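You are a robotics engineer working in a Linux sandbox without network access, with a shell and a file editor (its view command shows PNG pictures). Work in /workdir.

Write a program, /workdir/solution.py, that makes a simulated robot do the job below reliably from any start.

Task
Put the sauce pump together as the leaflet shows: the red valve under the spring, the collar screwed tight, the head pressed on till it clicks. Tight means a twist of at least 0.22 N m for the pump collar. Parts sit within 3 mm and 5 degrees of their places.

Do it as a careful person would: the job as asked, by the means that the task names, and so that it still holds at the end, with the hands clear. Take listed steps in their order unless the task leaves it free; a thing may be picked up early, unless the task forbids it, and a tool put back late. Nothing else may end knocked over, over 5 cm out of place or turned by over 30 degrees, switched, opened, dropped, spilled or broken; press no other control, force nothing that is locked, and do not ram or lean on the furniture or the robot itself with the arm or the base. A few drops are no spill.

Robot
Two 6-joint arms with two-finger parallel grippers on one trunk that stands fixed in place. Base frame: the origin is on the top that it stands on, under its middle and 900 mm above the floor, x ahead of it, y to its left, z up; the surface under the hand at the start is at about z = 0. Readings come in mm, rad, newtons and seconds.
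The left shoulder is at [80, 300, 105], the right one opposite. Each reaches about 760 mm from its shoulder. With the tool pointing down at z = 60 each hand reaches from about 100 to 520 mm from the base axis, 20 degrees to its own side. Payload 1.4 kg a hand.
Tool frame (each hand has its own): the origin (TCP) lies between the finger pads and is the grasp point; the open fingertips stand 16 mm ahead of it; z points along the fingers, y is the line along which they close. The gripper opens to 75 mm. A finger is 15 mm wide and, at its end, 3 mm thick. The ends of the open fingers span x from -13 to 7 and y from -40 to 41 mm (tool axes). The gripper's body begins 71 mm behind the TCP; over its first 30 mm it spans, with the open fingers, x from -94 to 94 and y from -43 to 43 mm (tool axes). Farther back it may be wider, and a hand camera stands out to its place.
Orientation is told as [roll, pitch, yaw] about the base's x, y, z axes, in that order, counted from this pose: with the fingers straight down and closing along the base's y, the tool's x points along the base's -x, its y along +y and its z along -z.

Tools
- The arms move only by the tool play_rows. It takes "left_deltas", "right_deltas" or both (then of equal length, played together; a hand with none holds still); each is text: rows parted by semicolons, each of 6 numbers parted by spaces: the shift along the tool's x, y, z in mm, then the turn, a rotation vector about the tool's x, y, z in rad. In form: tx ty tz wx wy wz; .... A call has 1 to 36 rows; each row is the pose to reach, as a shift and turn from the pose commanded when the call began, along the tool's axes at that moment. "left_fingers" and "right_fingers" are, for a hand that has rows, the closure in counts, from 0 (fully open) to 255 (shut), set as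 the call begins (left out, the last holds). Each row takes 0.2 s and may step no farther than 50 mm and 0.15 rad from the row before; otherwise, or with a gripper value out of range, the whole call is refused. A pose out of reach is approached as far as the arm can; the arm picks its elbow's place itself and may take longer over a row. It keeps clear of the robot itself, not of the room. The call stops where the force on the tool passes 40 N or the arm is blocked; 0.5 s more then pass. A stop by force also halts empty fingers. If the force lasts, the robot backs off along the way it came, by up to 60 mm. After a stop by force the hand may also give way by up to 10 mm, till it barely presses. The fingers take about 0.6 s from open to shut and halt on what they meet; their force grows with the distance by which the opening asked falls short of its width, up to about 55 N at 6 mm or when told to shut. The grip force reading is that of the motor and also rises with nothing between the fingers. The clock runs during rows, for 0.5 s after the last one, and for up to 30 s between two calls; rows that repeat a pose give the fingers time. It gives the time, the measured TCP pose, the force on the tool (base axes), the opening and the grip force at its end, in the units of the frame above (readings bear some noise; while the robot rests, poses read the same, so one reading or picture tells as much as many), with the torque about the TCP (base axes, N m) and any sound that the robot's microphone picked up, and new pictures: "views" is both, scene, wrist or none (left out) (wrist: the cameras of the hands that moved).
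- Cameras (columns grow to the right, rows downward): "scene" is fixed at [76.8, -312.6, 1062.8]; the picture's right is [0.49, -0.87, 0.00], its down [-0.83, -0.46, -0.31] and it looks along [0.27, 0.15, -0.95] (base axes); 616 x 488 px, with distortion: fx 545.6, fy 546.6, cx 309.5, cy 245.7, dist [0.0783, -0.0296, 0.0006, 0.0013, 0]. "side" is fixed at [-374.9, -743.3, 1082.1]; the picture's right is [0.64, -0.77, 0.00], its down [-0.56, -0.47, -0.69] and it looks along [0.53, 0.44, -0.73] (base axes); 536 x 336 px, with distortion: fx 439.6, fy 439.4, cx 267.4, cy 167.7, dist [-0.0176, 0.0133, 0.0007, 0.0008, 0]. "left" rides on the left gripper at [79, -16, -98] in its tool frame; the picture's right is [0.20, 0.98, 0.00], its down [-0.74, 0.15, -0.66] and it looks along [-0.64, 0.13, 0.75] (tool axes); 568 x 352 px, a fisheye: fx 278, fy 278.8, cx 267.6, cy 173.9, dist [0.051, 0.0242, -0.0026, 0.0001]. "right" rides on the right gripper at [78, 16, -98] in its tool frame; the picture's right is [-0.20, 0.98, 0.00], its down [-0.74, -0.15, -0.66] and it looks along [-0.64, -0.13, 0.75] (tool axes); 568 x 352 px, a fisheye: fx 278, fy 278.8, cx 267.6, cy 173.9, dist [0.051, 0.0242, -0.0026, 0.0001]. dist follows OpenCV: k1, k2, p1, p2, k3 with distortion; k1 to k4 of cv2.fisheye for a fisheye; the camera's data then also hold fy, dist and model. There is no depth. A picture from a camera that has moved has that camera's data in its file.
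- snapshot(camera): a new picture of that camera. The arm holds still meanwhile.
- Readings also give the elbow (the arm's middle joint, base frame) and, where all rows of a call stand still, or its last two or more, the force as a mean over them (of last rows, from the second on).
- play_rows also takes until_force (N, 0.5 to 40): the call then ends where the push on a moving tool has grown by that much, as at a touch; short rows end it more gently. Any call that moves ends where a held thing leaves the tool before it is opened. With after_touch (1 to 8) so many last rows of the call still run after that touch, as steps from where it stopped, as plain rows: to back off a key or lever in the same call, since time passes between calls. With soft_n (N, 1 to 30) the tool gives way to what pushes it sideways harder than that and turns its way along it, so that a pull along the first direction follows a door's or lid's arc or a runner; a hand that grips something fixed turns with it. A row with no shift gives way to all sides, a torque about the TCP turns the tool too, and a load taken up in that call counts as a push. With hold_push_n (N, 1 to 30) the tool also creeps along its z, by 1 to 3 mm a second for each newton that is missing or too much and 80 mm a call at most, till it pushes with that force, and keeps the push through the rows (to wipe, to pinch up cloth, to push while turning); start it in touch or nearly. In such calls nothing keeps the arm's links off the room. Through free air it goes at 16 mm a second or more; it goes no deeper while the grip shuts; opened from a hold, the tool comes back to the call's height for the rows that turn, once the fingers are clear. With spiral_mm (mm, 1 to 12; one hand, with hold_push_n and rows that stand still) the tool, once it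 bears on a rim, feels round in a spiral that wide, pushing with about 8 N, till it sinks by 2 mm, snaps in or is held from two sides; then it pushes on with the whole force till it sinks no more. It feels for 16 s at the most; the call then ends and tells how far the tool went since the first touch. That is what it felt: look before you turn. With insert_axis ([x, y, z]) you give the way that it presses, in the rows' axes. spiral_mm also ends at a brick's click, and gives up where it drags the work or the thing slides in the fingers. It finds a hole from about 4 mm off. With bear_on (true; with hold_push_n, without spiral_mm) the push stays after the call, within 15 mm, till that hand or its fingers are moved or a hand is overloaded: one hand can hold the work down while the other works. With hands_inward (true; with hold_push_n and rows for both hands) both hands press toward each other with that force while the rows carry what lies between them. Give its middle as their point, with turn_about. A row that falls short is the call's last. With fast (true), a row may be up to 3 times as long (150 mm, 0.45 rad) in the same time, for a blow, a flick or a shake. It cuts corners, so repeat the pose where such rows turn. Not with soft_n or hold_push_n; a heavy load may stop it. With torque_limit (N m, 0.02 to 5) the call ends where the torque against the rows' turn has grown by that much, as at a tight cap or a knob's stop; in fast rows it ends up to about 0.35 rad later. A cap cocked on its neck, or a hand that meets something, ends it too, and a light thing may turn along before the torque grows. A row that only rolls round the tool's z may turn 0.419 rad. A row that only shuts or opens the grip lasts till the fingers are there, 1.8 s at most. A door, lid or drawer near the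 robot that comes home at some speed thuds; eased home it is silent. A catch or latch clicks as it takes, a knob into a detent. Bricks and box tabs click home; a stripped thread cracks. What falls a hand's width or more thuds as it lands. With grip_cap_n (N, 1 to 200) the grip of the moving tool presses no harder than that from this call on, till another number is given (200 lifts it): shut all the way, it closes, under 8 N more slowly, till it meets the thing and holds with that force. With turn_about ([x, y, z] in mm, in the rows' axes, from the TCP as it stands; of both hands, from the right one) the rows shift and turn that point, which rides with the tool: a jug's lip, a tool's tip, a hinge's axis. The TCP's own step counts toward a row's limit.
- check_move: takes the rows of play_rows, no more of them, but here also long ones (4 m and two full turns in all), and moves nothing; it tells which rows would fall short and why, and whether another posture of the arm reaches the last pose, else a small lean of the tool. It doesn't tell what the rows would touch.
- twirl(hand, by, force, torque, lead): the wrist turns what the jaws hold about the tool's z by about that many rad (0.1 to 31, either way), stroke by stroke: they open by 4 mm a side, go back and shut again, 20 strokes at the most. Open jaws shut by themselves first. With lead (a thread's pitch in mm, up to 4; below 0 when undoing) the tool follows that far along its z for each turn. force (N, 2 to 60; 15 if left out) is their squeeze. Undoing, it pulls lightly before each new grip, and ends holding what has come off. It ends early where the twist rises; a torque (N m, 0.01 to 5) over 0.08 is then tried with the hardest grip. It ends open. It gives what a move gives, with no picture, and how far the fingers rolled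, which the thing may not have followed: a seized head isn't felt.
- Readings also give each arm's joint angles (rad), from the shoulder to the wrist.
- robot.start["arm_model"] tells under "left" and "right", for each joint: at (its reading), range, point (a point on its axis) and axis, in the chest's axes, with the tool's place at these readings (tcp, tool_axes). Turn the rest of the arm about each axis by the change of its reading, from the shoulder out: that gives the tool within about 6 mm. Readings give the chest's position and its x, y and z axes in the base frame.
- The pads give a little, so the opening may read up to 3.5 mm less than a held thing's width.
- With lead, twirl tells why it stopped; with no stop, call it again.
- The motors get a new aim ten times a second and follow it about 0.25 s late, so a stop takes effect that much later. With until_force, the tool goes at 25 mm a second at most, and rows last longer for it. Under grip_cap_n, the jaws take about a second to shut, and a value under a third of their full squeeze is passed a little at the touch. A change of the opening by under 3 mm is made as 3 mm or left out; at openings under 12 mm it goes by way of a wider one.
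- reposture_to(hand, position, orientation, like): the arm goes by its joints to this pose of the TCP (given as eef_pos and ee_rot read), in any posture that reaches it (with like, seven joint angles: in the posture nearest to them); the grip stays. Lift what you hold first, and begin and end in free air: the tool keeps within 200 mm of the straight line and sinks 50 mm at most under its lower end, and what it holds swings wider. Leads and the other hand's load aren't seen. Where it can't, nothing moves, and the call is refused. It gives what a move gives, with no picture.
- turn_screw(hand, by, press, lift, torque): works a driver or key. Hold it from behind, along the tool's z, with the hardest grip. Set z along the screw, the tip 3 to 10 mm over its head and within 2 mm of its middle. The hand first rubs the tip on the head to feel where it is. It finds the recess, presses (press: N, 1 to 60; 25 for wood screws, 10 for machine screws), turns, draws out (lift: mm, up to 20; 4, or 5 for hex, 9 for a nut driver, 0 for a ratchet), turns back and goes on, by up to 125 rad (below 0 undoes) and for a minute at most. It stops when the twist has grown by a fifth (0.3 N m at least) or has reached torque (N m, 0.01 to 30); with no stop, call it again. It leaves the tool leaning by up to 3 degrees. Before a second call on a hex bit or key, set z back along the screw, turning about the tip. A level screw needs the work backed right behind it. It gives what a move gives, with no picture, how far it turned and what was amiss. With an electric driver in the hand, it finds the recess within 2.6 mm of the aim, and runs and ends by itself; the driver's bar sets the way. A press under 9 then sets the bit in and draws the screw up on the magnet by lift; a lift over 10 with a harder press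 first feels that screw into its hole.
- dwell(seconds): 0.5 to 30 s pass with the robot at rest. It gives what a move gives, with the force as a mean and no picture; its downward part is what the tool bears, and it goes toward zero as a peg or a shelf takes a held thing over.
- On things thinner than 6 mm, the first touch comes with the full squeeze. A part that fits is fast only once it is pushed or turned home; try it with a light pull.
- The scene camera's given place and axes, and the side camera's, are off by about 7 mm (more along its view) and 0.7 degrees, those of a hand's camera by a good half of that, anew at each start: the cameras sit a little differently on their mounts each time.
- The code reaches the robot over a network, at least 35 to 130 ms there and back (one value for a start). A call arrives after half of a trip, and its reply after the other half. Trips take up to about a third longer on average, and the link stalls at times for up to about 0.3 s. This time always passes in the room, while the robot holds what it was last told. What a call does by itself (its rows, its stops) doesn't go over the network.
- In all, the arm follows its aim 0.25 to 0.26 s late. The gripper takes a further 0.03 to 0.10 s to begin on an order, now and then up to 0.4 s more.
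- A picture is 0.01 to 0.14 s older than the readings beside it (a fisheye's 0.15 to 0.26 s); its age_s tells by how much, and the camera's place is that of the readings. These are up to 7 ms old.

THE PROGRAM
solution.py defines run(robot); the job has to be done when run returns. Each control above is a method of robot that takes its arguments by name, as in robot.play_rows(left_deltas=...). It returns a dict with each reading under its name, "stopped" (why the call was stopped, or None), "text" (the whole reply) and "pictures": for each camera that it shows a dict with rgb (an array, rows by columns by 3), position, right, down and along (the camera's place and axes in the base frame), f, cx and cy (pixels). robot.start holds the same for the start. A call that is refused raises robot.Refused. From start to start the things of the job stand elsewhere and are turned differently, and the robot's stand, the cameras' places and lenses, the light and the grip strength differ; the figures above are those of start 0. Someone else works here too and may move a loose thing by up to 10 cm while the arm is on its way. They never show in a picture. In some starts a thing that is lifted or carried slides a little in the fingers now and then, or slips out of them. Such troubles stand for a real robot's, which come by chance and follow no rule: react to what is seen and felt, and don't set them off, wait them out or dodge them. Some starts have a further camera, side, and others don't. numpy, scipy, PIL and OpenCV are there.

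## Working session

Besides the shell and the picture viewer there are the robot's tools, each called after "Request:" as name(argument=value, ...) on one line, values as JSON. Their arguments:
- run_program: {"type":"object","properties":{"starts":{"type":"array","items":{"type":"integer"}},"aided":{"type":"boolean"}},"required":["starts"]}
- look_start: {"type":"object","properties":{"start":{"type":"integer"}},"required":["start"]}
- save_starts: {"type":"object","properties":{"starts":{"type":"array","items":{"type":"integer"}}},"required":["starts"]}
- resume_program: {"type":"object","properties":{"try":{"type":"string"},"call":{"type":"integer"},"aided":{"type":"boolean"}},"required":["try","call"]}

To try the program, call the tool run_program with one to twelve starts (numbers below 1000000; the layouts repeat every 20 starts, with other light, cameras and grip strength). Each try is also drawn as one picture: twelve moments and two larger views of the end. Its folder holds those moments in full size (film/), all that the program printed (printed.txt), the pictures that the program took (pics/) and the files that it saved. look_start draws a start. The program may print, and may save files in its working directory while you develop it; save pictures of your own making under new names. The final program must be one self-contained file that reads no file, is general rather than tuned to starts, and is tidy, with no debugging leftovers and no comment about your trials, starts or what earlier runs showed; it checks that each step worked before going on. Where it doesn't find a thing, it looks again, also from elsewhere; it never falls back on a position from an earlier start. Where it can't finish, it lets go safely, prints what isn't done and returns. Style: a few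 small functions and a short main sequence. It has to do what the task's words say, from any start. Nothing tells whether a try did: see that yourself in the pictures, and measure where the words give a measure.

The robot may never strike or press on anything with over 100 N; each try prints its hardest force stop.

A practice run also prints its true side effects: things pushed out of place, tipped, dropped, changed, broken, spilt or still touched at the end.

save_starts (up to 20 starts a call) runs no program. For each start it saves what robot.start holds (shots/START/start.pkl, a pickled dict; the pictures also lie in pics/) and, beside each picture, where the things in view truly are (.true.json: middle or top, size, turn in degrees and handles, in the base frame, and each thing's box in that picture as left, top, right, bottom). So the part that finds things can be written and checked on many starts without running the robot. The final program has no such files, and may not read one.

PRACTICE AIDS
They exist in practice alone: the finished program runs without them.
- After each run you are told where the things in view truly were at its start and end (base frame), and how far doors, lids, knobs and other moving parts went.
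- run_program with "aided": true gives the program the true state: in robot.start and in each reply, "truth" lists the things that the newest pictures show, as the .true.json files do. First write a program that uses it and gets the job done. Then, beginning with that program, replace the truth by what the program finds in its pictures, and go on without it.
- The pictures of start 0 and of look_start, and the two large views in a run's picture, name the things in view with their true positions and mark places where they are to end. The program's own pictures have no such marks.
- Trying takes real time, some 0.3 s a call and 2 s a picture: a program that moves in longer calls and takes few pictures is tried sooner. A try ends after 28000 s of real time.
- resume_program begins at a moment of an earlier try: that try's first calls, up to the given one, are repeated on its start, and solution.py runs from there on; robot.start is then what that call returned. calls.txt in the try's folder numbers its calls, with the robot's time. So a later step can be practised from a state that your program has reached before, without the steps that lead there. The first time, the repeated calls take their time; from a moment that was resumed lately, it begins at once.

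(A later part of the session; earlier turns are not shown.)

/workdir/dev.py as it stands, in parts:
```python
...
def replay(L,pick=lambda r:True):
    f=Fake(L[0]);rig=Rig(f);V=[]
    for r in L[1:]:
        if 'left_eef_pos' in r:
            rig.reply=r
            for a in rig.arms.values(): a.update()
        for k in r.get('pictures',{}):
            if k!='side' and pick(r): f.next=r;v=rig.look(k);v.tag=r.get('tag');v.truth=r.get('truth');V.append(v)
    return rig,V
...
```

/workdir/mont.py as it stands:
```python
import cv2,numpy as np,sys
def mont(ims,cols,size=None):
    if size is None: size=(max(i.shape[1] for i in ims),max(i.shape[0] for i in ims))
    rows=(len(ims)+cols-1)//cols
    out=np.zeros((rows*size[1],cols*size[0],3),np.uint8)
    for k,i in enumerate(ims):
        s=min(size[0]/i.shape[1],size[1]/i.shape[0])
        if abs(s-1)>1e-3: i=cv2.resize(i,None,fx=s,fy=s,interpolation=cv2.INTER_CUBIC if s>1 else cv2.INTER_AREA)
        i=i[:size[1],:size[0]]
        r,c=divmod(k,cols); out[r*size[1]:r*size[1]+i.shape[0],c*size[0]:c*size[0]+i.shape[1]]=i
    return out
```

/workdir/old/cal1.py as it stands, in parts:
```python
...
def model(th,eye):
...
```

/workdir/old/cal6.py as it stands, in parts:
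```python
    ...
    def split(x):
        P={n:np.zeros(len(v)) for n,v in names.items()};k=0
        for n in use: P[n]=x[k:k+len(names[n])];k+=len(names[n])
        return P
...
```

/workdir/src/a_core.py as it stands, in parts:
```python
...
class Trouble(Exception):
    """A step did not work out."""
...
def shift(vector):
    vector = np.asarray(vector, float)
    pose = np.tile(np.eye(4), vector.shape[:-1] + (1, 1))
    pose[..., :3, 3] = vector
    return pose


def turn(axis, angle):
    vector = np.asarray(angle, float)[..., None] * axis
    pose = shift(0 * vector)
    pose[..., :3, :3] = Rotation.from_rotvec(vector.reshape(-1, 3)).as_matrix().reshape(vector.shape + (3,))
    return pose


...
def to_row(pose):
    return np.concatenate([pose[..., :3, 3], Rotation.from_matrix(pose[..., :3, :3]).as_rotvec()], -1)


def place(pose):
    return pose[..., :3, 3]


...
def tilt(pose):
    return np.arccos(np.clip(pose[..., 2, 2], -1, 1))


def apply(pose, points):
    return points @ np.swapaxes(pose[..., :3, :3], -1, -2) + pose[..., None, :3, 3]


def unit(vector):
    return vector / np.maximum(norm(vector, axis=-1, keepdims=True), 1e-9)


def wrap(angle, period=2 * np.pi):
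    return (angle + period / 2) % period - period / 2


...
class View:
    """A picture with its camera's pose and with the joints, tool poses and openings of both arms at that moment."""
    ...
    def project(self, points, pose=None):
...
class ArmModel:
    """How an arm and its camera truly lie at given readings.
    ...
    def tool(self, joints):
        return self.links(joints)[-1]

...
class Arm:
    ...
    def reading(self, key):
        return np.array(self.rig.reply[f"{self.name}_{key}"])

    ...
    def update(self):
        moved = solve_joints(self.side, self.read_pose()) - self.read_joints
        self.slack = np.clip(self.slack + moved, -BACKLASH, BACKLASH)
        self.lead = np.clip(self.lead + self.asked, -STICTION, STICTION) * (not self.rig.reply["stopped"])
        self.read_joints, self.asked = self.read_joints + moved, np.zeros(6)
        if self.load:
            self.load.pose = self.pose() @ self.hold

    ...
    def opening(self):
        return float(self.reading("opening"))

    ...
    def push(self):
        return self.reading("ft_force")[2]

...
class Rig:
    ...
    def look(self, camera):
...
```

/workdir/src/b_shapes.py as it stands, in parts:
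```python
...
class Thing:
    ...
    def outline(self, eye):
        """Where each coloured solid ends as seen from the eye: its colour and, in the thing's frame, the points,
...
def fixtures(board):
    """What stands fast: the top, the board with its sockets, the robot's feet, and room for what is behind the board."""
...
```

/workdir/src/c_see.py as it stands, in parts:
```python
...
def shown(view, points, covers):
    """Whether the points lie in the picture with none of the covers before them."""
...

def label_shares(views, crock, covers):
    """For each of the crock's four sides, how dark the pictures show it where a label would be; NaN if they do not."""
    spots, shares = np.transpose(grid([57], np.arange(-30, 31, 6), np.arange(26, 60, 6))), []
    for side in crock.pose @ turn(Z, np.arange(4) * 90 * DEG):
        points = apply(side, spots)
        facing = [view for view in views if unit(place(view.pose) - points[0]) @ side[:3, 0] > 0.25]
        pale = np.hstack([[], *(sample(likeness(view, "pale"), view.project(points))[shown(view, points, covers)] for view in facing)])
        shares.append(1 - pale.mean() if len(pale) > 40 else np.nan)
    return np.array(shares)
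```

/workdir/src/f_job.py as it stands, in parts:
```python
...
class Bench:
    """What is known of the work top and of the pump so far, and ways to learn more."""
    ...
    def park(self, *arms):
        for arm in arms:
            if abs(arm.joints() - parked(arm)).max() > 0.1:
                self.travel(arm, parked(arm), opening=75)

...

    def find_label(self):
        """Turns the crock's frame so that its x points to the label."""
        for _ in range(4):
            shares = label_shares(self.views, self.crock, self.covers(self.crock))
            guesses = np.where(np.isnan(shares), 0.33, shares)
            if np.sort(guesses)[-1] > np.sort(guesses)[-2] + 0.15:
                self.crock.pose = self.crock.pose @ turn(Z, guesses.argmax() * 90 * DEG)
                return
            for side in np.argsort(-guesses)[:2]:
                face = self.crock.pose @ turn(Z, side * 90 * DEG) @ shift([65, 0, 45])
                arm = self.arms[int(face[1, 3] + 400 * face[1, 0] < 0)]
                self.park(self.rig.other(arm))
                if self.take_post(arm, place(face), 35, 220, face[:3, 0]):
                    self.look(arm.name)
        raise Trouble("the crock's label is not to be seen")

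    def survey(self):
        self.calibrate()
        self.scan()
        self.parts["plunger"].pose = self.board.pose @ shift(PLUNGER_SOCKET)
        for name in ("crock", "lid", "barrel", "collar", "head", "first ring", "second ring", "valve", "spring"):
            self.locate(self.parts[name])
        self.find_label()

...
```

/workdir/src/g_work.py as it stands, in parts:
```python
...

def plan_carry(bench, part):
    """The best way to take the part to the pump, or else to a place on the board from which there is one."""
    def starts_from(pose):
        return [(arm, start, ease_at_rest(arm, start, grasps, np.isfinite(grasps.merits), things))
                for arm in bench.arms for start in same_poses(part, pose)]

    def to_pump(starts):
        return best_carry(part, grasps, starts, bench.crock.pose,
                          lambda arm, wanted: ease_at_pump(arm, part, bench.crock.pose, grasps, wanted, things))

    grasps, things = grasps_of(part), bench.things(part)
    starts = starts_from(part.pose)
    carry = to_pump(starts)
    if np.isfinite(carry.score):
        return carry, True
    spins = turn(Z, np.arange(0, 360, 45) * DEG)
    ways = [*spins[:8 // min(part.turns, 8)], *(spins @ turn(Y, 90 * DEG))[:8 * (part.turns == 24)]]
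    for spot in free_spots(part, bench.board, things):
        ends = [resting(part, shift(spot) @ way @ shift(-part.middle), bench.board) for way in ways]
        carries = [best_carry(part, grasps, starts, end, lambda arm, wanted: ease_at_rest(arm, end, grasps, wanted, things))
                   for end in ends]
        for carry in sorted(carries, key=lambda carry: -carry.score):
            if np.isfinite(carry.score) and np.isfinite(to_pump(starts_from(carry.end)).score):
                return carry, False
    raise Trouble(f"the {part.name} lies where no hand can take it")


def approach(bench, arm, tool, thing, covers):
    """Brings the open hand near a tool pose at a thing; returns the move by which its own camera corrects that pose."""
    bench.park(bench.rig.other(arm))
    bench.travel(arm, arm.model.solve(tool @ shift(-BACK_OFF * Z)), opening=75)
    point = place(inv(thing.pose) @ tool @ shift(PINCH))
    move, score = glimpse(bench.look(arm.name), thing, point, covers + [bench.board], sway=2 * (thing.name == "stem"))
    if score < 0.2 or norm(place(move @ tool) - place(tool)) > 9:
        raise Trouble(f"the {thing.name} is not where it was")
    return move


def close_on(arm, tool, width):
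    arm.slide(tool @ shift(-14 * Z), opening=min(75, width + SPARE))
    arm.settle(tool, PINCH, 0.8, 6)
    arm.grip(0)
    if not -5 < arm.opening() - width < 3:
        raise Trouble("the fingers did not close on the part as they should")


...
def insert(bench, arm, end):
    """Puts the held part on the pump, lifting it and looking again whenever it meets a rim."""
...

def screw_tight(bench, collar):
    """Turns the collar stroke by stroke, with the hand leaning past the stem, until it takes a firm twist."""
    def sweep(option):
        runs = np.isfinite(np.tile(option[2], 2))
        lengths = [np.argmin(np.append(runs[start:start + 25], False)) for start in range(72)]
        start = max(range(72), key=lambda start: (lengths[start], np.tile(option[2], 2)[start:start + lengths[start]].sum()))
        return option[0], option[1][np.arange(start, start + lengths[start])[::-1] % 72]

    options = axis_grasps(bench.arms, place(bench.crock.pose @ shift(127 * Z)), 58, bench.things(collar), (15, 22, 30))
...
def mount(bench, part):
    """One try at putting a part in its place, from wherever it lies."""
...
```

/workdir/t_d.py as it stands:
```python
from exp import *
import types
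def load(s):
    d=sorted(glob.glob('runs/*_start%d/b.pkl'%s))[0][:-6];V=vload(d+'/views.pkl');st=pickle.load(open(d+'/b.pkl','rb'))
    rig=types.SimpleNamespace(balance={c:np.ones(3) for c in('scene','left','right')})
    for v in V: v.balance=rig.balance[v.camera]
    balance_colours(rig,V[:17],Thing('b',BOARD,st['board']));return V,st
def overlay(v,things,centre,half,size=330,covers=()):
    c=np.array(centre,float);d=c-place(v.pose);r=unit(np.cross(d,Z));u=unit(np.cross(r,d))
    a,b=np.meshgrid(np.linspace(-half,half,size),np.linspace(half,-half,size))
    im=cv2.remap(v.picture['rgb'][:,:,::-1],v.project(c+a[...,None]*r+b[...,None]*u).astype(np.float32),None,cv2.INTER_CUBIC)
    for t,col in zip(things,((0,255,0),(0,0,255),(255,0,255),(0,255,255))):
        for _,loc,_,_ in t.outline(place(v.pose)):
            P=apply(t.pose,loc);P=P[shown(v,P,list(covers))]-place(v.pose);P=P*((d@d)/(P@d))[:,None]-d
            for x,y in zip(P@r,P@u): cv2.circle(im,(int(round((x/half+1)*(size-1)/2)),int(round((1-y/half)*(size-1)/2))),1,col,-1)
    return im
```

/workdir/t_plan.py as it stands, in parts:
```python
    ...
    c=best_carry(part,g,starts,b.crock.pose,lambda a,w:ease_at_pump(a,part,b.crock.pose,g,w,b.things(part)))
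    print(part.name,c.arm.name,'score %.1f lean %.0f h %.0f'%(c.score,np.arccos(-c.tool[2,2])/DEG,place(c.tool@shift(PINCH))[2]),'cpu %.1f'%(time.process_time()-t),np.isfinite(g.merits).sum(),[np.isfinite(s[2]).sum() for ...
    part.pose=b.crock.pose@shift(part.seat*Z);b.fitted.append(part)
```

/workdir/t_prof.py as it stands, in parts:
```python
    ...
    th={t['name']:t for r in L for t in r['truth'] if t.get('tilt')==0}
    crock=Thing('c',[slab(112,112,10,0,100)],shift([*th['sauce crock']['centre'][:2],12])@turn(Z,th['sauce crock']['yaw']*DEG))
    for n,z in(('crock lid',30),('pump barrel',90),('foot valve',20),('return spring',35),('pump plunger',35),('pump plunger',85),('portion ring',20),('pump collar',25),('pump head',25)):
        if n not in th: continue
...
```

```bash
cd /workdir; cp exp.py old/exp1.py; cat > exp.py <<'E'
# dev harness: logging, truth, dumps
import dev,traceback,copy
from dev import *
NAMES={'crock':'sauce crock','lid':'crock lid','barrel':'pump barrel','valve':'foot valve','spring':'return spring','plunger':'pump plunger','collar':'pump collar','head':'pump head'}
S=type('S',(),dict(spy=None,f=None,depth=0,n=0))
def log(*a):
    if S.f is None: S.f=open('log.txt','a')
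    print('%4d'%(S.spy.n if S.spy else 0)+' '*S.depth,*['%.2f'%x if isinstance(x,(float,np.floating)) else np.array2string(x,precision=1) if isinstance(x,np.ndarray) else x for x in a],file=S.f,flush=True)
class Spy:
    def __init__(s,robot): s.r=robot;s.start=robot.start;s.Refused=robot.Refused;s.truth={};s.n=0;s.note(robot.start);S.spy=s
    def note(s,r):
        rings=[t for t in r.get('truth') or [] if t['name']=='portion ring']
        if len(rings)==2: s.truth['rings']=rings
        for t in r.get('truth') or []: s.truth[t['name']]=t
        s.last=r
    def __getattr__(s,n):
        if n.startswith('__'): raise AttributeError(n)
        def f(**k):
            r=getattr(s.r,n)(**k);s.n+=1;s.note(r)
            if 'heard' in r['text']: log('HEARD',r['text'][r['text'].index('heard'):][:40].split('\n')[0])
            if r.get('stopped'): log('STOP',r['stopped'][:150])
            return r
        return f
def true_pose(part,t):
    h=max(S.corners[:,2].max() for S in part.solids);y=t['yaw']*DEG
    M=shift(t['centre'])@turn(Z,y-90*DEG*(part.name in('crock','head')))@shift(-h/2*Z)
    return M@shift(-24*X) if part.name=='head' else M
def centre(p,pose=None):
    h=max(S.corners[:,2].max() for S in p.solids);return place((p.pose if pose is None else pose)@shift(h/2*Z+24*X*(p.name=='head')))
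def tr(p,pose=None):
    T=S.spy.truth
    if 'ring' in p.name.split():
        L=[t for t in S.spy.last.get('truth') or [] if t['name']=='portion ring']+T.get('rings',[])
        return min(L[:2],key=lambda t:norm(centre(p,pose)-t['centre'])) if L else None
    return T.get(NAMES[p.name])
def vs(p,pose=None):
    pose=p.pose if pose is None else pose
    if pose is None: return 'none'
    t=tr(p,pose);c=centre(p,pose)
    return '%s t%.0f y%.0f'%(c.round(),tilt(pose)/DEG,wrap(yaw(pose)+np.pi/2)/DEG)+(' err %s T t%.0f y%.0f'%((c-t['centre']).round(1),t['tilt'],t['yaw']) if t else '')
def rel(p):
    t=tr(p);c=S.spy.truth.get('sauce crock')
    if not t or not c: return ''
    h=max(S.corners[:,2].max() for S in p.solids);d=np.subtract(t['centre'],c['centre'])+[0,0,50-h/2]
    if p.name=='head': d=d-turn(Z,(t['yaw']-90)*DEG)[:3,0]*24
    return 'TRUE %s t%.0f dy%.0f'%(d.round(),t['tilt'],wrap(t['yaw']-c['yaw'],90 if p.name=='lid' else 360))
def slim(v): return dict({k:x for k,x in v.__dict__.items() if k!='linear'},maps={})
def vdump(views,name='views.pkl'): pickle.dump([slim(v) for v in views],open(name,'wb'))
def mkview(d):
    v=View(d['camera'],d['picture'],d['pose'],d['joints'],d['hands'],d.get('balance',np.ones(3)));v.__dict__.update(d);return v
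def vload(name): return [mkview(d) for d in pickle.load(open(name,'rb'))]
def dump(b,name,views=True,**k):
    st=dict(models={n:(a.drawn_mount,a.model.error,a.slack,a.lead,a.load and a.load.name,a.hold) for n,a in b.rig.arms.items()},scene=b.rig.scene_error,balance=b.rig.balance,board=b.board.pose,poses={n:p.pose for n,p in b.parts.items()},fitted=[p.name for p in b.fitted],truth=S.spy.truth,n=S.spy.n,views=[slim(v) for v in b.views[-30:]] if views else [],**k)
    pickle.dump(st,open(name,'wb'))
def restore(b,name):
    st=pickle.load(open(name,'rb'))
    for n,a in b.rig.arms.items():
        a.drawn_mount,e,a.slack,a.lead,l,a.hold=st['models'][n];a.model=ArmModel(a.side,a.drawn_mount,e);a.load=l and b.parts[l]
    b.rig.scene_error=st['scene'];b.rig.balance=st['balance'];b.board=Thing('board',BOARD,st['board']);b.fixtures=fixtures(b.board)
    for n,p in st['poses'].items(): b.parts[n].pose=p
    b.fitted=[b.parts[n] for n in st['fitted']];b.views=[mkview(d) for d in st['views']];return st
def resume(robot,path):
    spy=Spy(robot);spy.start=dict(robot.start,pictures=pickle.load(open('/workdir/shots/0/start.pkl','rb'))['pictures'])
    b=Bench(spy);st=restore(b,'/workdir/runs/'+path);spy.n=st['n'];spy.truth=dict(st['truth'],**spy.truth);return b
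def oops():
    t=traceback.format_exc().strip().split('\n');m=('OOPS',[l.strip().split('/')[-1].replace('.py", line','').replace(', in','') for l in t if l.strip().startswith('File') and 'exp.py' not in l][-5:],t[-1]);print(*m);log(*m)
def overlay(v,things,centre,half,size=330,covers=()):
    c=np.array(centre,float);d=c-place(v.pose);r=unit(np.cross(d,Z));u=unit(np.cross(r,d))
    a,b=np.meshgrid(np.linspace(-half,half,size),np.linspace(half,-half,size))
    im=cv2.remap(v.picture['rgb'][:,:,::-1],v.project(c+a[...,None]*r+b[...,None]*u).astype(np.float32),None,cv2.INTER_CUBIC)
    for t,col in zip(things,((0,255,0),(0,0,255),(255,0,255),(0,255,255))):
        for _,loc,_,_ in t.outline(place(v.pose)):
            P=apply(t.pose,loc);P=P[shown(v,P,list(covers)+[o for o in things if o is not t])]-place(v.pose);P=P*((d@d)/(P@d))[:,None]-d
            for x,y in zip(P@r,P@u): cv2.circle(im,(int(round((x/half+1)*(size-1)/2)),int(round((1-y/half)*(size-1)/2))),1,col,-1)
    return im
def hook(owner,name,after=None,before=None):
    fn=getattr(owner,name,None)
    if fn is None: return
    def g(*a,**k):
        if before: before(*a,**k)
        S.depth+=1
        try: r=fn(*a,**k)
        finally: S.depth-=1
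        if after:
            try: after(r,*a,**k)
            except Exception: log('hook failed',name,traceback.format_exc()[-300:])
        return r
    setattr(owner,name,g)
def trace():
    G=[];F=[]
    hook(dev,'glimpse',lambda r,v,t,p,c,*a,**k:G.append((v,t,r,p,c)))
    hook(dev,'fit',lambda r,V,t,*a,**k:F.__setitem__(slice(None),[V,t.pose,a]))
    def sight_(r,b,arm,part,name,h,loose):
        site,pose,sc=r;(v1,m,(a,s1),_,c1),(v2,_,(o,s2),_,_)=G[-2:];c=place(site@shift(h*Z));V=F[0];mk=m.at(site);half=80 if part.name=='lid' else 42
        cov=[q.at(a@q.pose) for q in c1 if q is not part]
        cv2.imwrite('s%04d_%s.jpg'%(S.spy.n,part.name.replace(' ','')),mont([overlay(v,[part.at(pose),mk],c+8*Z,half,300,cov) for v in V],2))
        pickle.dump(dict(views=[slim(v1),slim(v2)],poses={n:p.pose for n,p in b.parts.items()},part=part.name,mark=name,h=h,loose=loose,held=bool(arm.load),out=r),open('s%04d.pkl'%S.spy.n,'wb'))
        e=to_row(inv(site)@pose);l=[unit(place(v.pose)-c) for v in V]
        log('sight',name,'%.2f %.2f %.2f'%(s1,s2,sc),'at',place(pose)-place(site),'t%.1f'%(tilt(pose)/DEG),'d',place(pose)-place(F[1]),'own',place(a@shift(c))-c,'oth',place(o@shift(c))-c,'ang%.0f'%(np.arccos(unit(l[0][:2])@unit(l[1][:2]))/DEG),rel(part))
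    hook(dev,'sight',sight_)
    def appr(r,b,arm,tool,t,c):
        v,t,(m,sc),p,c=G[-1];cv2.imwrite('s%04d_app.jpg'%S.spy.n,overlay(v,[t.at(m@t.pose)],place(t.pose@shift(p)),60,300,c));log('approach',arm.name,t.name,sc,place(m@tool)-place(tool))
    hook(dev,'approach',appr)
    hook(dev,'plan_carry',lambda r,b,p:log('plan',p.name,r[1],r[0].arm.name,'score',r[0].score,'lean %.0f h %.0f'%(np.arccos(-r[0].tool[2,2])/DEG,place(r[0].tool@shift(PINCH))[2]),vs(p)))
    hook(dev,'close_on',lambda r,arm,t,w:log('closed',arm.opening(),w))
    hook(dev,'mount',before=lambda b,p,*a:(dump(b,'b%04d_%s.pkl'%(S.spy.n,p.name.replace(' ',''))),log('MOUNT',p.name,'cpu %.0f'%time.process_time())))
    hook(dev,'insert',before=lambda b,a,e:dump(b,'b%04d_insert.pkl'%S.spy.n,False,end=e))
    hook(Arm,'lower',lambda r,arm,goal,point,force,*a:log('lower f%.0f left %.1f maxF %.0f'%(force,r,S.F),arm.reading('ft_force'),'off',(place(arm.pose()@shift(point))-place(goal@shift(point)))[:2]),lambda *a:setattr(S,'F',0))
    hook(Arm,'push',lambda r,a:setattr(S,'F',max(getattr(S,'F',0),r)))
    hook(Bench,'locate',lambda r,b,p:log('located',p.name,vs(p)))
    hook(dev,'find',lambda r,V,p,*a:log('find',p.name,[(place(q)[:2].round().tolist(),round(float(s),2)) for q,s in r[:3]]))
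    hook(Bench,'find_label',lambda r,b:log('label',vs(b.crock)))
    hook(dev,'label_shares',lambda r,*a:log('shares',(r*10).round()))
    hook(dev,'screw_tight',lambda r,b,p:log('screwed',r.reading('torque')))
    init=Trouble.__init__;Trouble.__init__=lambda s,m:(init(s,m),log('TROUBLE',m))[0]
def verdict(b):
    for c in('scene','left','right'): b.rig.look(c)
    if S.spy.truth: log('END',*['%s %s;'%(n,rel(p)[5:]) for n,p in b.parts.items() if p.pose is not None and n!='crock'])
E
sed -i '/^def overlay/,$d' t_d.py
cat > solution.py <<'E'
import sys;sys.path.insert(0,'/workdir')
from exp import *
def run(robot):
    b=Bench(Spy(robot));trace()
    try:
        b.survey()
        for p in list(b.parts.values())[1:]: dev.mount(b,p)
        b.park(*b.arms)
    except Exception: oops()
    verdict(b)
E
python -c "import solution"
```

```text
(no output)
```

Request:
run_program(starts=[46,58,59], aided=true)

```text
start 46: the program ran to its end; ended at 367 s after 135 calls; force stops 0; side effects: none; picture: runs/031_start46/film.png
truly, at the start (base frame, mm): sauce crock middle [395.0, -165.0, 62.0], turned 13.0 degrees; crock lid middle [288.0, -9.0, 25.0], turned 91.0 degrees; pump barrel middle [386.0, -1.0, 60.0], turned -67.0 degrees; foot valve middle [451.0, -43.0, 20.0], turned 90.0 degrees; return spring middle [243.0, -307.0, 35.0], turned 166.0 degrees; pump plunger middle [410.0, -295.0, 60.0], turned -90.0 degrees; portion ring middle [457.0, -352.0, 18.0], turned -88.0 degrees; portion ring middle [235.0, -369.0, 18.0], turned 18.0 degrees; pump collar middle [300.0, -355.0, 25.0], turned 33.0 degrees; pump head middle [305.0, -457.0, 24.0], turned 10.0 degrees; cup of grounds middle [370.0, 330.0, 33.0], turned -90.0 degrees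; roasted bean jar middle [410.0, 200.0, 50.0], turned -90.0 degrees; pump drying board middle [335.0, -170.0, 14.0], turned -90.0 degrees; probe thermometer middle [249.0, 293.0, 9.0], turned -100.0 degrees; print key middle [593.0, -310.0, 79.0], slid to -0.0 (shut 0.0, open 3.0); label printer middle [610.0, -270.0, 51.0], turned -90.0 degrees
truly, at the end (base frame, mm): sauce crock middle [395.0, -165.0, 62.0], turned 13.0 degrees; crock lid middle [395.0, -165.0, 119.0], turned 103.0 degrees; pump barrel middle [422.0, 45.0, 28.0], turned -41.0 degrees; foot valve middle [451.0, -43.0, 20.0], turned 90.0 degrees; return spring middle [243.0, -307.0, 35.0], turned 166.0 degrees; pump plunger middle [410.0, -295.0, 60.0], turned -90.0 degrees; portion ring middle [457.0, -352.0, 18.0], turned -88.0 degrees; pump collar middle [300.0, -355.0, 25.0], turned 33.0 degrees; pump head middle [305.0, -457.0, 24.0], turned 10.0 degrees; teal t-shirt middle [98.0, 584.0, 32.0], its own corners (two of the hem, then the upper outer ends) [[19.0, 579.0, 1.0], [91.0, 589.0, 1.0], [148.0, 486.0, 1.0], [43.0, 661.0, 1.0]], the middle of its top edge [182.0, 562.0, 5.0], 20% lying open; pump drying board middle [335.0, -170.0, 14.0], turned -90.0 degrees; sauce pump leaflet middle [615.0, 28.0, 133.0], turned -92.0 degrees; bench brush middle [250.0, 520.0, 7.0], turned -82.0 degrees; roasted bean jar middle [410.0, 200.0, 50.0], turned -90.0 degrees; print key middle [593.0, -310.0, 79.0], slid to -0.0 (shut 0.0, open 3.0); label printer cover middle [661.0, -270.0, 91.0], turned to -0.0 degrees (shut 0.0, open 95.0)
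truly, parts that move: print key slides from 0 (shut) to 3 (open) mm: -0 at the start, -0 to -0 on the way, -0 at the end; label printer cover turns from 0 (shut) to 95 (open) degrees: -0 at the start, -0 to -0 on the way, -0 at the end; grinder crank turns from 0 (shut) to 360 (open) degrees: -0 at the start, -0 to -0 on the way, -0 at the end
OOPS ['g_work 220 mount', 'g_work 133 insert', 'f_job 31 travel', 'a_core 310 swing', 'a_core 295 play'] dev.Trouble: the barrel slipped out of the fingers

start 58: the program ran to its end; ended at 406 s after 226 calls; force stops 0; side effects: pump barrel is still touched; picture: runs/031_start58/film.png
truly, at the start (base frame, mm): sauce crock middle [255.0, 120.0, 62.0], turned 24.0 degrees; crock lid middle [279.0, 394.0, 25.0], turned 12.0 degrees; pump barrel middle [446.0, 143.0, 60.0], turned -99.0 degrees; foot valve middle [453.0, 94.0, 20.0], turned 148.0 degrees; return spring middle [343.0, -84.0, 35.0], turned -62.0 degrees; pump plunger middle [412.0, -1.0, 60.0], turned -89.0 degrees; portion ring middle [447.0, -182.0, 18.0], turned 33.0 degrees; portion ring middle [306.0, -147.0, 18.0], turned 45.0 degrees; pump collar middle [373.0, 204.0, 25.0], turned 14.0 degrees; pump head middle [262.0, -96.0, 24.0], turned -93.0 degrees; sample pouch middle [320.0, -380.0, 6.0]; pump drying board middle [335.0, 123.0, 14.0], turned -89.0 degrees; roasted bean jar middle [410.0, 500.0, 50.0], turned -90.0 degrees; sauce pump leaflet middle [619.0, 347.0, 133.0], turned -88.0 degrees; sealer jaw middle [640.0, -301.0, 160.0], turned to -24.0 degrees (shut -24.0, open 0.0); sample pouch middle [320.0, -495.0, 6.0]
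truly, at the end (base frame, mm): sauce crock middle [250.0, 153.0, 63.0], turned 42.0 degrees; crock lid middle [320.0, 122.0, 93.0], turned 37.0 degrees; pump barrel middle [351.0, 82.0, 103.0], turned -119.0 degrees; foot valve middle [416.0, 182.0, 20.0], turned 146.0 degrees; return spring middle [343.0, -84.0, 35.0], turned -62.0 degrees; pump plunger middle [412.0, -1.0, 60.0], turned -89.0 degrees; portion ring middle [447.0, -182.0, 18.0], turned 33.0 degrees; portion ring middle [306.0, -147.0, 18.0], turned 45.0 degrees; pump collar middle [373.0, 205.0, 25.0], turned 14.0 degrees; pump head middle [262.0, -96.0, 24.0], turned -93.0 degrees; pump drying board middle [335.0, 123.0, 14.0], turned -89.0 degrees; print key middle [593.0, -10.0, 79.0], slid to -0.0 (shut 0.0, open 3.0); label printer middle [610.0, 30.0, 51.0], turned -90.0 degrees; label printer cover middle [661.0, 30.0, 91.0], turned to -0.0 degrees (shut 0.0, open 95.0); sauce pump leaflet middle [619.0, 347.0, 133.0], turned -88.0 degrees; label printer cord middle [741.0, -60.0, 10.0]
truly, parts that move: sealer jaw turns from -24 (shut) to 0 (open) degrees: -24 at the start, -24 to -24 on the way, -24 at the end; sealer timer dial turns from 0 (shut) to 100 (open) degrees: 0 at the start, 0 to 0 on the way, 0 at the end; print key slides from 0 (shut) to 3 (open) mm: -0 at the start, -0 to -0 on the way, -0 at the end; label printer cover turns from 0 (shut) to 95 (open) degrees: -0 at the start, -0 to -0 on the way, -0 at the end
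OOPS ['File "solution 7 run', 'g_work 215 mount', 'g_work 52 take', 'g_work 46 close_on'] dev.Trouble: the fingers did not close on the part as they should

start 59: the program ran to its end; ended at 1176 s after 870 calls; force stops 0; side effects: pump collar is still touched; picture: runs/031_start59/film.png
truly, at the start (base frame, mm): sauce crock middle [261.0, 34.0, 62.0], turned 159.0 degrees; crock lid middle [227.0, 350.0, 25.0], turned 97.0 degrees; pump barrel middle [408.0, -53.0, 60.0], turned 53.0 degrees; foot valve middle [346.0, 413.0, 20.0], turned 134.0 degrees; return spring middle [472.0, -138.0, 35.0], turned 82.0 degrees; pump plunger middle [426.0, 1.0, 60.0], turned -91.0 degrees; portion ring middle [449.0, 122.0, 18.0], turned -78.0 degrees; portion ring middle [461.0, 50.0, 18.0], turned 28.0 degrees; pump collar middle [329.0, 236.0, 25.0], turned 94.0 degrees; pump head middle [287.0, -92.0, 24.0], turned 74.0 degrees; sample pouch middle [320.0, -380.0, 6.0]; pump drying board middle [353.0, 127.0, 14.0], turned -91.0 degrees; roasted bean jar middle [410.0, 500.0, 50.0], turned -90.0 degrees; sauce pump leaflet middle [637.0, 325.0, 133.0], turned -91.0 degrees; sealer jaw middle [640.0, -301.0, 160.0], turned to -24.0 degrees (shut -24.0, open 0.0); sample pouch middle [320.0, -495.0, 6.0]
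truly, at the end (base frame, mm): sauce crock middle [262.0, 31.0, 62.0], turned 159.0 degrees; crock lid middle [262.0, 31.0, 119.0], turned 69.0 degrees; pump barrel middle [261.0, 33.0, 95.0], turned 53.0 degrees; foot valve middle [260.0, 34.0, 61.0], turned 8.0 degrees; return spring middle [261.0, 32.0, 92.0], turned 46.0 degrees; pump plunger middle [265.0, 26.0, 162.0], turned -82.0 degrees; portion ring middle [449.0, 121.0, 18.0], turned -78.0 degrees; portion ring middle [462.0, 50.0, 18.0], turned 28.0 degrees; pump collar middle [260.0, 36.0, 226.0], turned -8.0 degrees; pump head middle [288.0, -92.0, 24.0], turned 74.0 degrees; pump drying board middle [354.0, 126.0, 14.0], turned -91.0 degrees; print key middle [593.0, -10.0, 79.0], slid to -0.0 (shut 0.0, open 3.0); label printer middle [610.0, 30.0, 51.0], turned -90.0 degrees; label printer cover middle [661.0, 30.0, 91.0], turned to -0.0 degrees (shut 0.0, open 95.0); sample pouch middle [320.0, -380.0, 6.0]
truly, parts that move: sealer jaw turns from -24 (shut) to 0 (open) degrees: -24 at the start, -24 to -24 on the way, -24 at the end; sealer timer dial turns from 0 (shut) to 100 (open) degrees: 0 at the start, 0 to 0 on the way, 0 at the end; print key slides from 0 (shut) to 3 (open) mm: -0 at the start, -0 to -0 on the way, -0 at the end; label printer cover turns from 0 (shut) to 95 (open) degrees: -0 at the start, -0 to -0 on the way, -0 at the end
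OOPS ['g_work 220 mount', 'g_work 139 insert', 'g_work 115 line_up', 'g_work 103 sight_load', 'g_work 90 sight'] dev.Trouble: the stem is not where it was
```

```bash
cd /workdir; for s in 46 58; do echo == $s; cut -c1-190 runs/031_start$s/log.txt | tail -n +19; done
```

```text
== 46
  79  find valve [([453.0, -43.0], 0.56)]
  79 located valve [453. -43.  20.] t0 y90 err [ 2.  -0.3 -0.4] T t0 y90
  79  find spring [([244.0, -308.0], 0.54)]
  79 located spring [ 244. -308.   36.] t0 y90 err [ 0.9 -1.   1.3] T t0 y166
  79  shares [nan  0.  0.  1.]
  79 label [ 397. -166.   61.] t0 y103 err [ 2.2 -1.  -0.8] T t0 y13
  79 MOUNT lid cpu 79
  79  plan lid True right score 15.02 lean 25 h 23 [289. -10.  25.] t0 y91 err [ 0.7 -0.9  0. ] T t0 y91
  81  approach right lid 0.52 [ 1.1 -2.  -0.7]
  84  closed 35.70 36.00
  92   sight crock 0.36 0.42 0.32 at [ -1.5   0.2 104.8] t1.5 d [-1.3  0.7 -0.7] own [-0.3  0.2  0.4] oth [1.1 1.1 1.6] ang78 TRUE [ -2.   0. 104.] t1 dy-4
  97   sight crock 0.44 0.40 0.33 at [ -0.3   1.  106.7] t1.3 d [0.6 0.  0.1] own [ 0.4 -0.5  0. ] oth [0.6 0.8 1.3] ang82 TRUE [  0.   0. 105.] t2 dy0
 111   lower f7 left 0.6 maxF 11 [-2.1 -0.7 -1.9] off [-0.4  0.7]
 113   lower f8 left 6.0 maxF 8 [ 0.9 -0.2 -0.5] off [0.2 1.7]
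 117  sight crock 0.41 0.39 0.29 at [ 1.8 -0.3 94.1] t0.2 d [ 1.2 -1.5 -2. ] own [-0.4  0.6 -0.6] oth [-0.6  0.   0.8] ang85 TRUE [ 0.  0. 94.] t0 dy0
 117 MOUNT barrel cpu 83
 117  plan barrel True right score 15.50 lean 35 h 95 [387.  -2.  61.] t0 y90 err [ 1.2 -0.7  1.3] T t0 y-67
 121  approach right barrel 0.48 [-0.1 -1.4  0.9]
 130  closed 33.40 35.00
 132   STOP stopped in row 5 (right hand): the held thing left the tool; the commanded pose is now the measured one
 132   TROUBLE the barrel slipped out of the fingers
 132 OOPS ['g_work 220 mount', 'g_work 133 insert', 'f_job 31 travel', 'a_core 310 swing', 'a_core 295 play'] dev.Trouble: the barrel slipped out of the fingers
 135 END lid [ 0.  0. 94.] t0 dy0; barrel [ 27. 210. -32.] t88 dy-54; valve [ 56. 122.   0.] t0 dy77; spring [-152. -142.    0.] t0 dy153; plunger [  15. -130.    0.] t0 dy-103; collar [ -95
== 58
  57 located spring [344. -84.  36.] t0 y90 err [ 0.9 -0.1  1.1] T t0 y-62
  57  shares [nan  0.  6.  4.]
  57 label [257. 120.  63.] t0 y-66 err [1.6 0.3 0.8] T t0 y24
  57 MOUNT lid cpu 79
  57  plan lid True left score 15.02 lean 25 h 23 [277. 394.  26.] t0 y102 err [-1.7 -0.1  1.5] T t0 y12
  60  approach left lid 0.50 [ 0.4  1.2 -2.1]
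  69  closed 35.70 36.00
  79   sight crock 0.60 0.49 0.29 at [  1.4  -0.2 107. ] t2.0 d [1.4 0.6 0.7] own [ 0.1  1.  -0.4] oth [0.4 3.  3.4] ang87 TRUE [ -1.   1. 105.] t1 dy1
  86   sight crock 0.48 0.49 0.28 at [  0.2   0.6 107.1] t0.3 d [-0.1  0.   0.2] own [-0.4 -0.1 -1.4] oth [0.1 1.7 3.8] ang89 TRUE [ -2.   1. 104.] t2 dy1
  91   lower f7 left 9.0 maxF 7 [1.3 0.5 3.2] off [-2.   0.5]
  95   sight crock 0.42 0.48 0.29 at [ -0.6   0.8 105.7] t1.0 d [-0.4  0.2  0. ] own [ 0.  -0.2 -0.3] oth [-0.2  1.4  3.8] ang91 TRUE [ -3.   2. 104.] t1 dy0
 101   sight crock 0.53 0.49 0.30 at [  0.9  -0.5 106.7] t0.6 d [-0.1 -0.1 -0.1] own [-0.8  0.6  0.1] oth [0.5 1.9 3.8] ang89 TRUE [ -2.   1. 105.] t2 dy1
 107   lower f7 left 6.8 maxF 8 [ 0.1  0.9 -0.6] off [0.7 1.1]
 114   sight crock 0.52 0.48 0.29 at [ -0.6  -1.3 107. ] t1.1 d [-0.3  0.1  0. ] own [ 0.2  0.7 -0.9] oth [0.2 1.2 4.1] ang90 TRUE [ -2.   0. 104.] t1 dy-1
 119   sight crock 0.57 0.50 0.29 at [  1.   -0.1 105.7] t0.7 d [-0.2 -0.1  0.2] own [-0.6  0.1 -0.1] oth [0.5 1.6 3.5] ang89 TRUE [ -1.   1. 104.] t1 dy1
 124   lower f7 left 7.4 maxF 10 [-0.2  1.1 -0.8] off [-0.4  1. ]
 129   sight crock 0.64 0.49 0.30 at [ -0.1  -0.7 107.2] t1.4 d [-0.2 -0.3  0.7] own [-0.1  1.5  0. ] oth [0.8 1.8 3.7] ang90 TRUE [ -2.   1. 104.] t1 dy0
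 138   sight crock 0.50 0.49 0.32 at [  2.5   3.8 103.4] t1.4 d [ 0.7  0.7 -2.6] own [-0.3  0.3  0.5] oth [0.9 2.  3.3] ang88 TRUE [  0.   5. 103.] t1 dy2
 147   sight crock 0.64 0.49 0.34 at [  0.4   1.  106.5] t0.4 d [ 0.2 -0.1 -0.3] own [0.4 0.1 0.4] oth [0.6 1.  4.1] ang89 TRUE [ -3.   1. 106.] t1 dy0
 155   lower f7 left -0.1 maxF 5 [ 1.4 -1.3 -1.2] off [ 2.3 -0.3]
 158   lower f8 left 4.3 maxF 9 [ 3.1 -0.2 -0.3] off [ 1.2 -1.8]
 162  sight crock 0.50 0.35 0.41 at [-0.4  1.1 92.8] t1.5 d [-2.3  2.3 -1.8] own [ 1.4 -2.3  1.6] oth [1.3 2.  4.3] ang90 TRUE [ 0.  0. 94.] t0 dy1
 162 MOUNT barrel cpu 84
 162  plan barrel True left score 15.50 lean 35 h 95 [448. 143.  61.] t0 y90 err [ 1.5 -0.2  0.6] T t0 y-99
 166  approach left barrel 0.55 [ 0.  -0.3  0.5]
 169  closed 33.40 35.00
 181   sight lid 0.42 0.48 0.41 at [  0.7  -0.4 126.7] t1.0 d [ 0.1 -1.   0.9] own [ 0.  -1.3  0.3] oth [4.2 0.3 2.1] ang104 TRUE [  1.  -2. 123.] t1 dy-158
 186   sight lid 0.40 0.47 0.42 at [ -0.2   0.5 125.8] t0.2 d [-0.   0.4  0.1] own [ 0.3 -1.7  0.5] oth [3.9 0.2 2.4] ang103 TRUE [ -1.  -1. 123.] t1 dy-158
 195   lower f10 left 1.5 maxF 12 [ 0.4 -0.8  4.6] off [0.3 0.9]
 207   lower f24 left 81.9 maxF 29 [-0.8  2.   1.5] off [ 3.7 -8.7]
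 211  sight lid 0.49 0.46 0.26 at [  5.   -7.5 116.8] t5.4 d [ 1.   2.9 -1.6] own [ 1.1 -0.8  0.7] oth [4.3 0.2 2.6] ang106 TRUE [ -1.  -3. 115.] t3 dy-160
 211 MOUNT valve cpu 87
 211  plan valve True left score 13.36 lean 25 h 17 [453.  94.  20.] t0 y90 err [ 0.4 -0.4  0.1] T t0 y148
 214  approach left valve 0.59 [-2.   4.5  0.7]
 223   TROUBLE the fingers did not close on the part as they should
 223 OOPS ['File "solution 7 run', 'g_work 215 mount', 'g_work 52 take', 'g_work 46 close_on'] dev.Trouble: the fingers did not close on the part as they should
 226 END lid [ 70. -31.  67.] t85 dy-5; barrel [101. -71.  42.] t77 dy-161; valve [166.  29.  -1.] t0 dy104; spring [  93. -237.   -1.] t0 dy-104; plunger [ 162. -154.   -0.] t0 dy-131; coll
```

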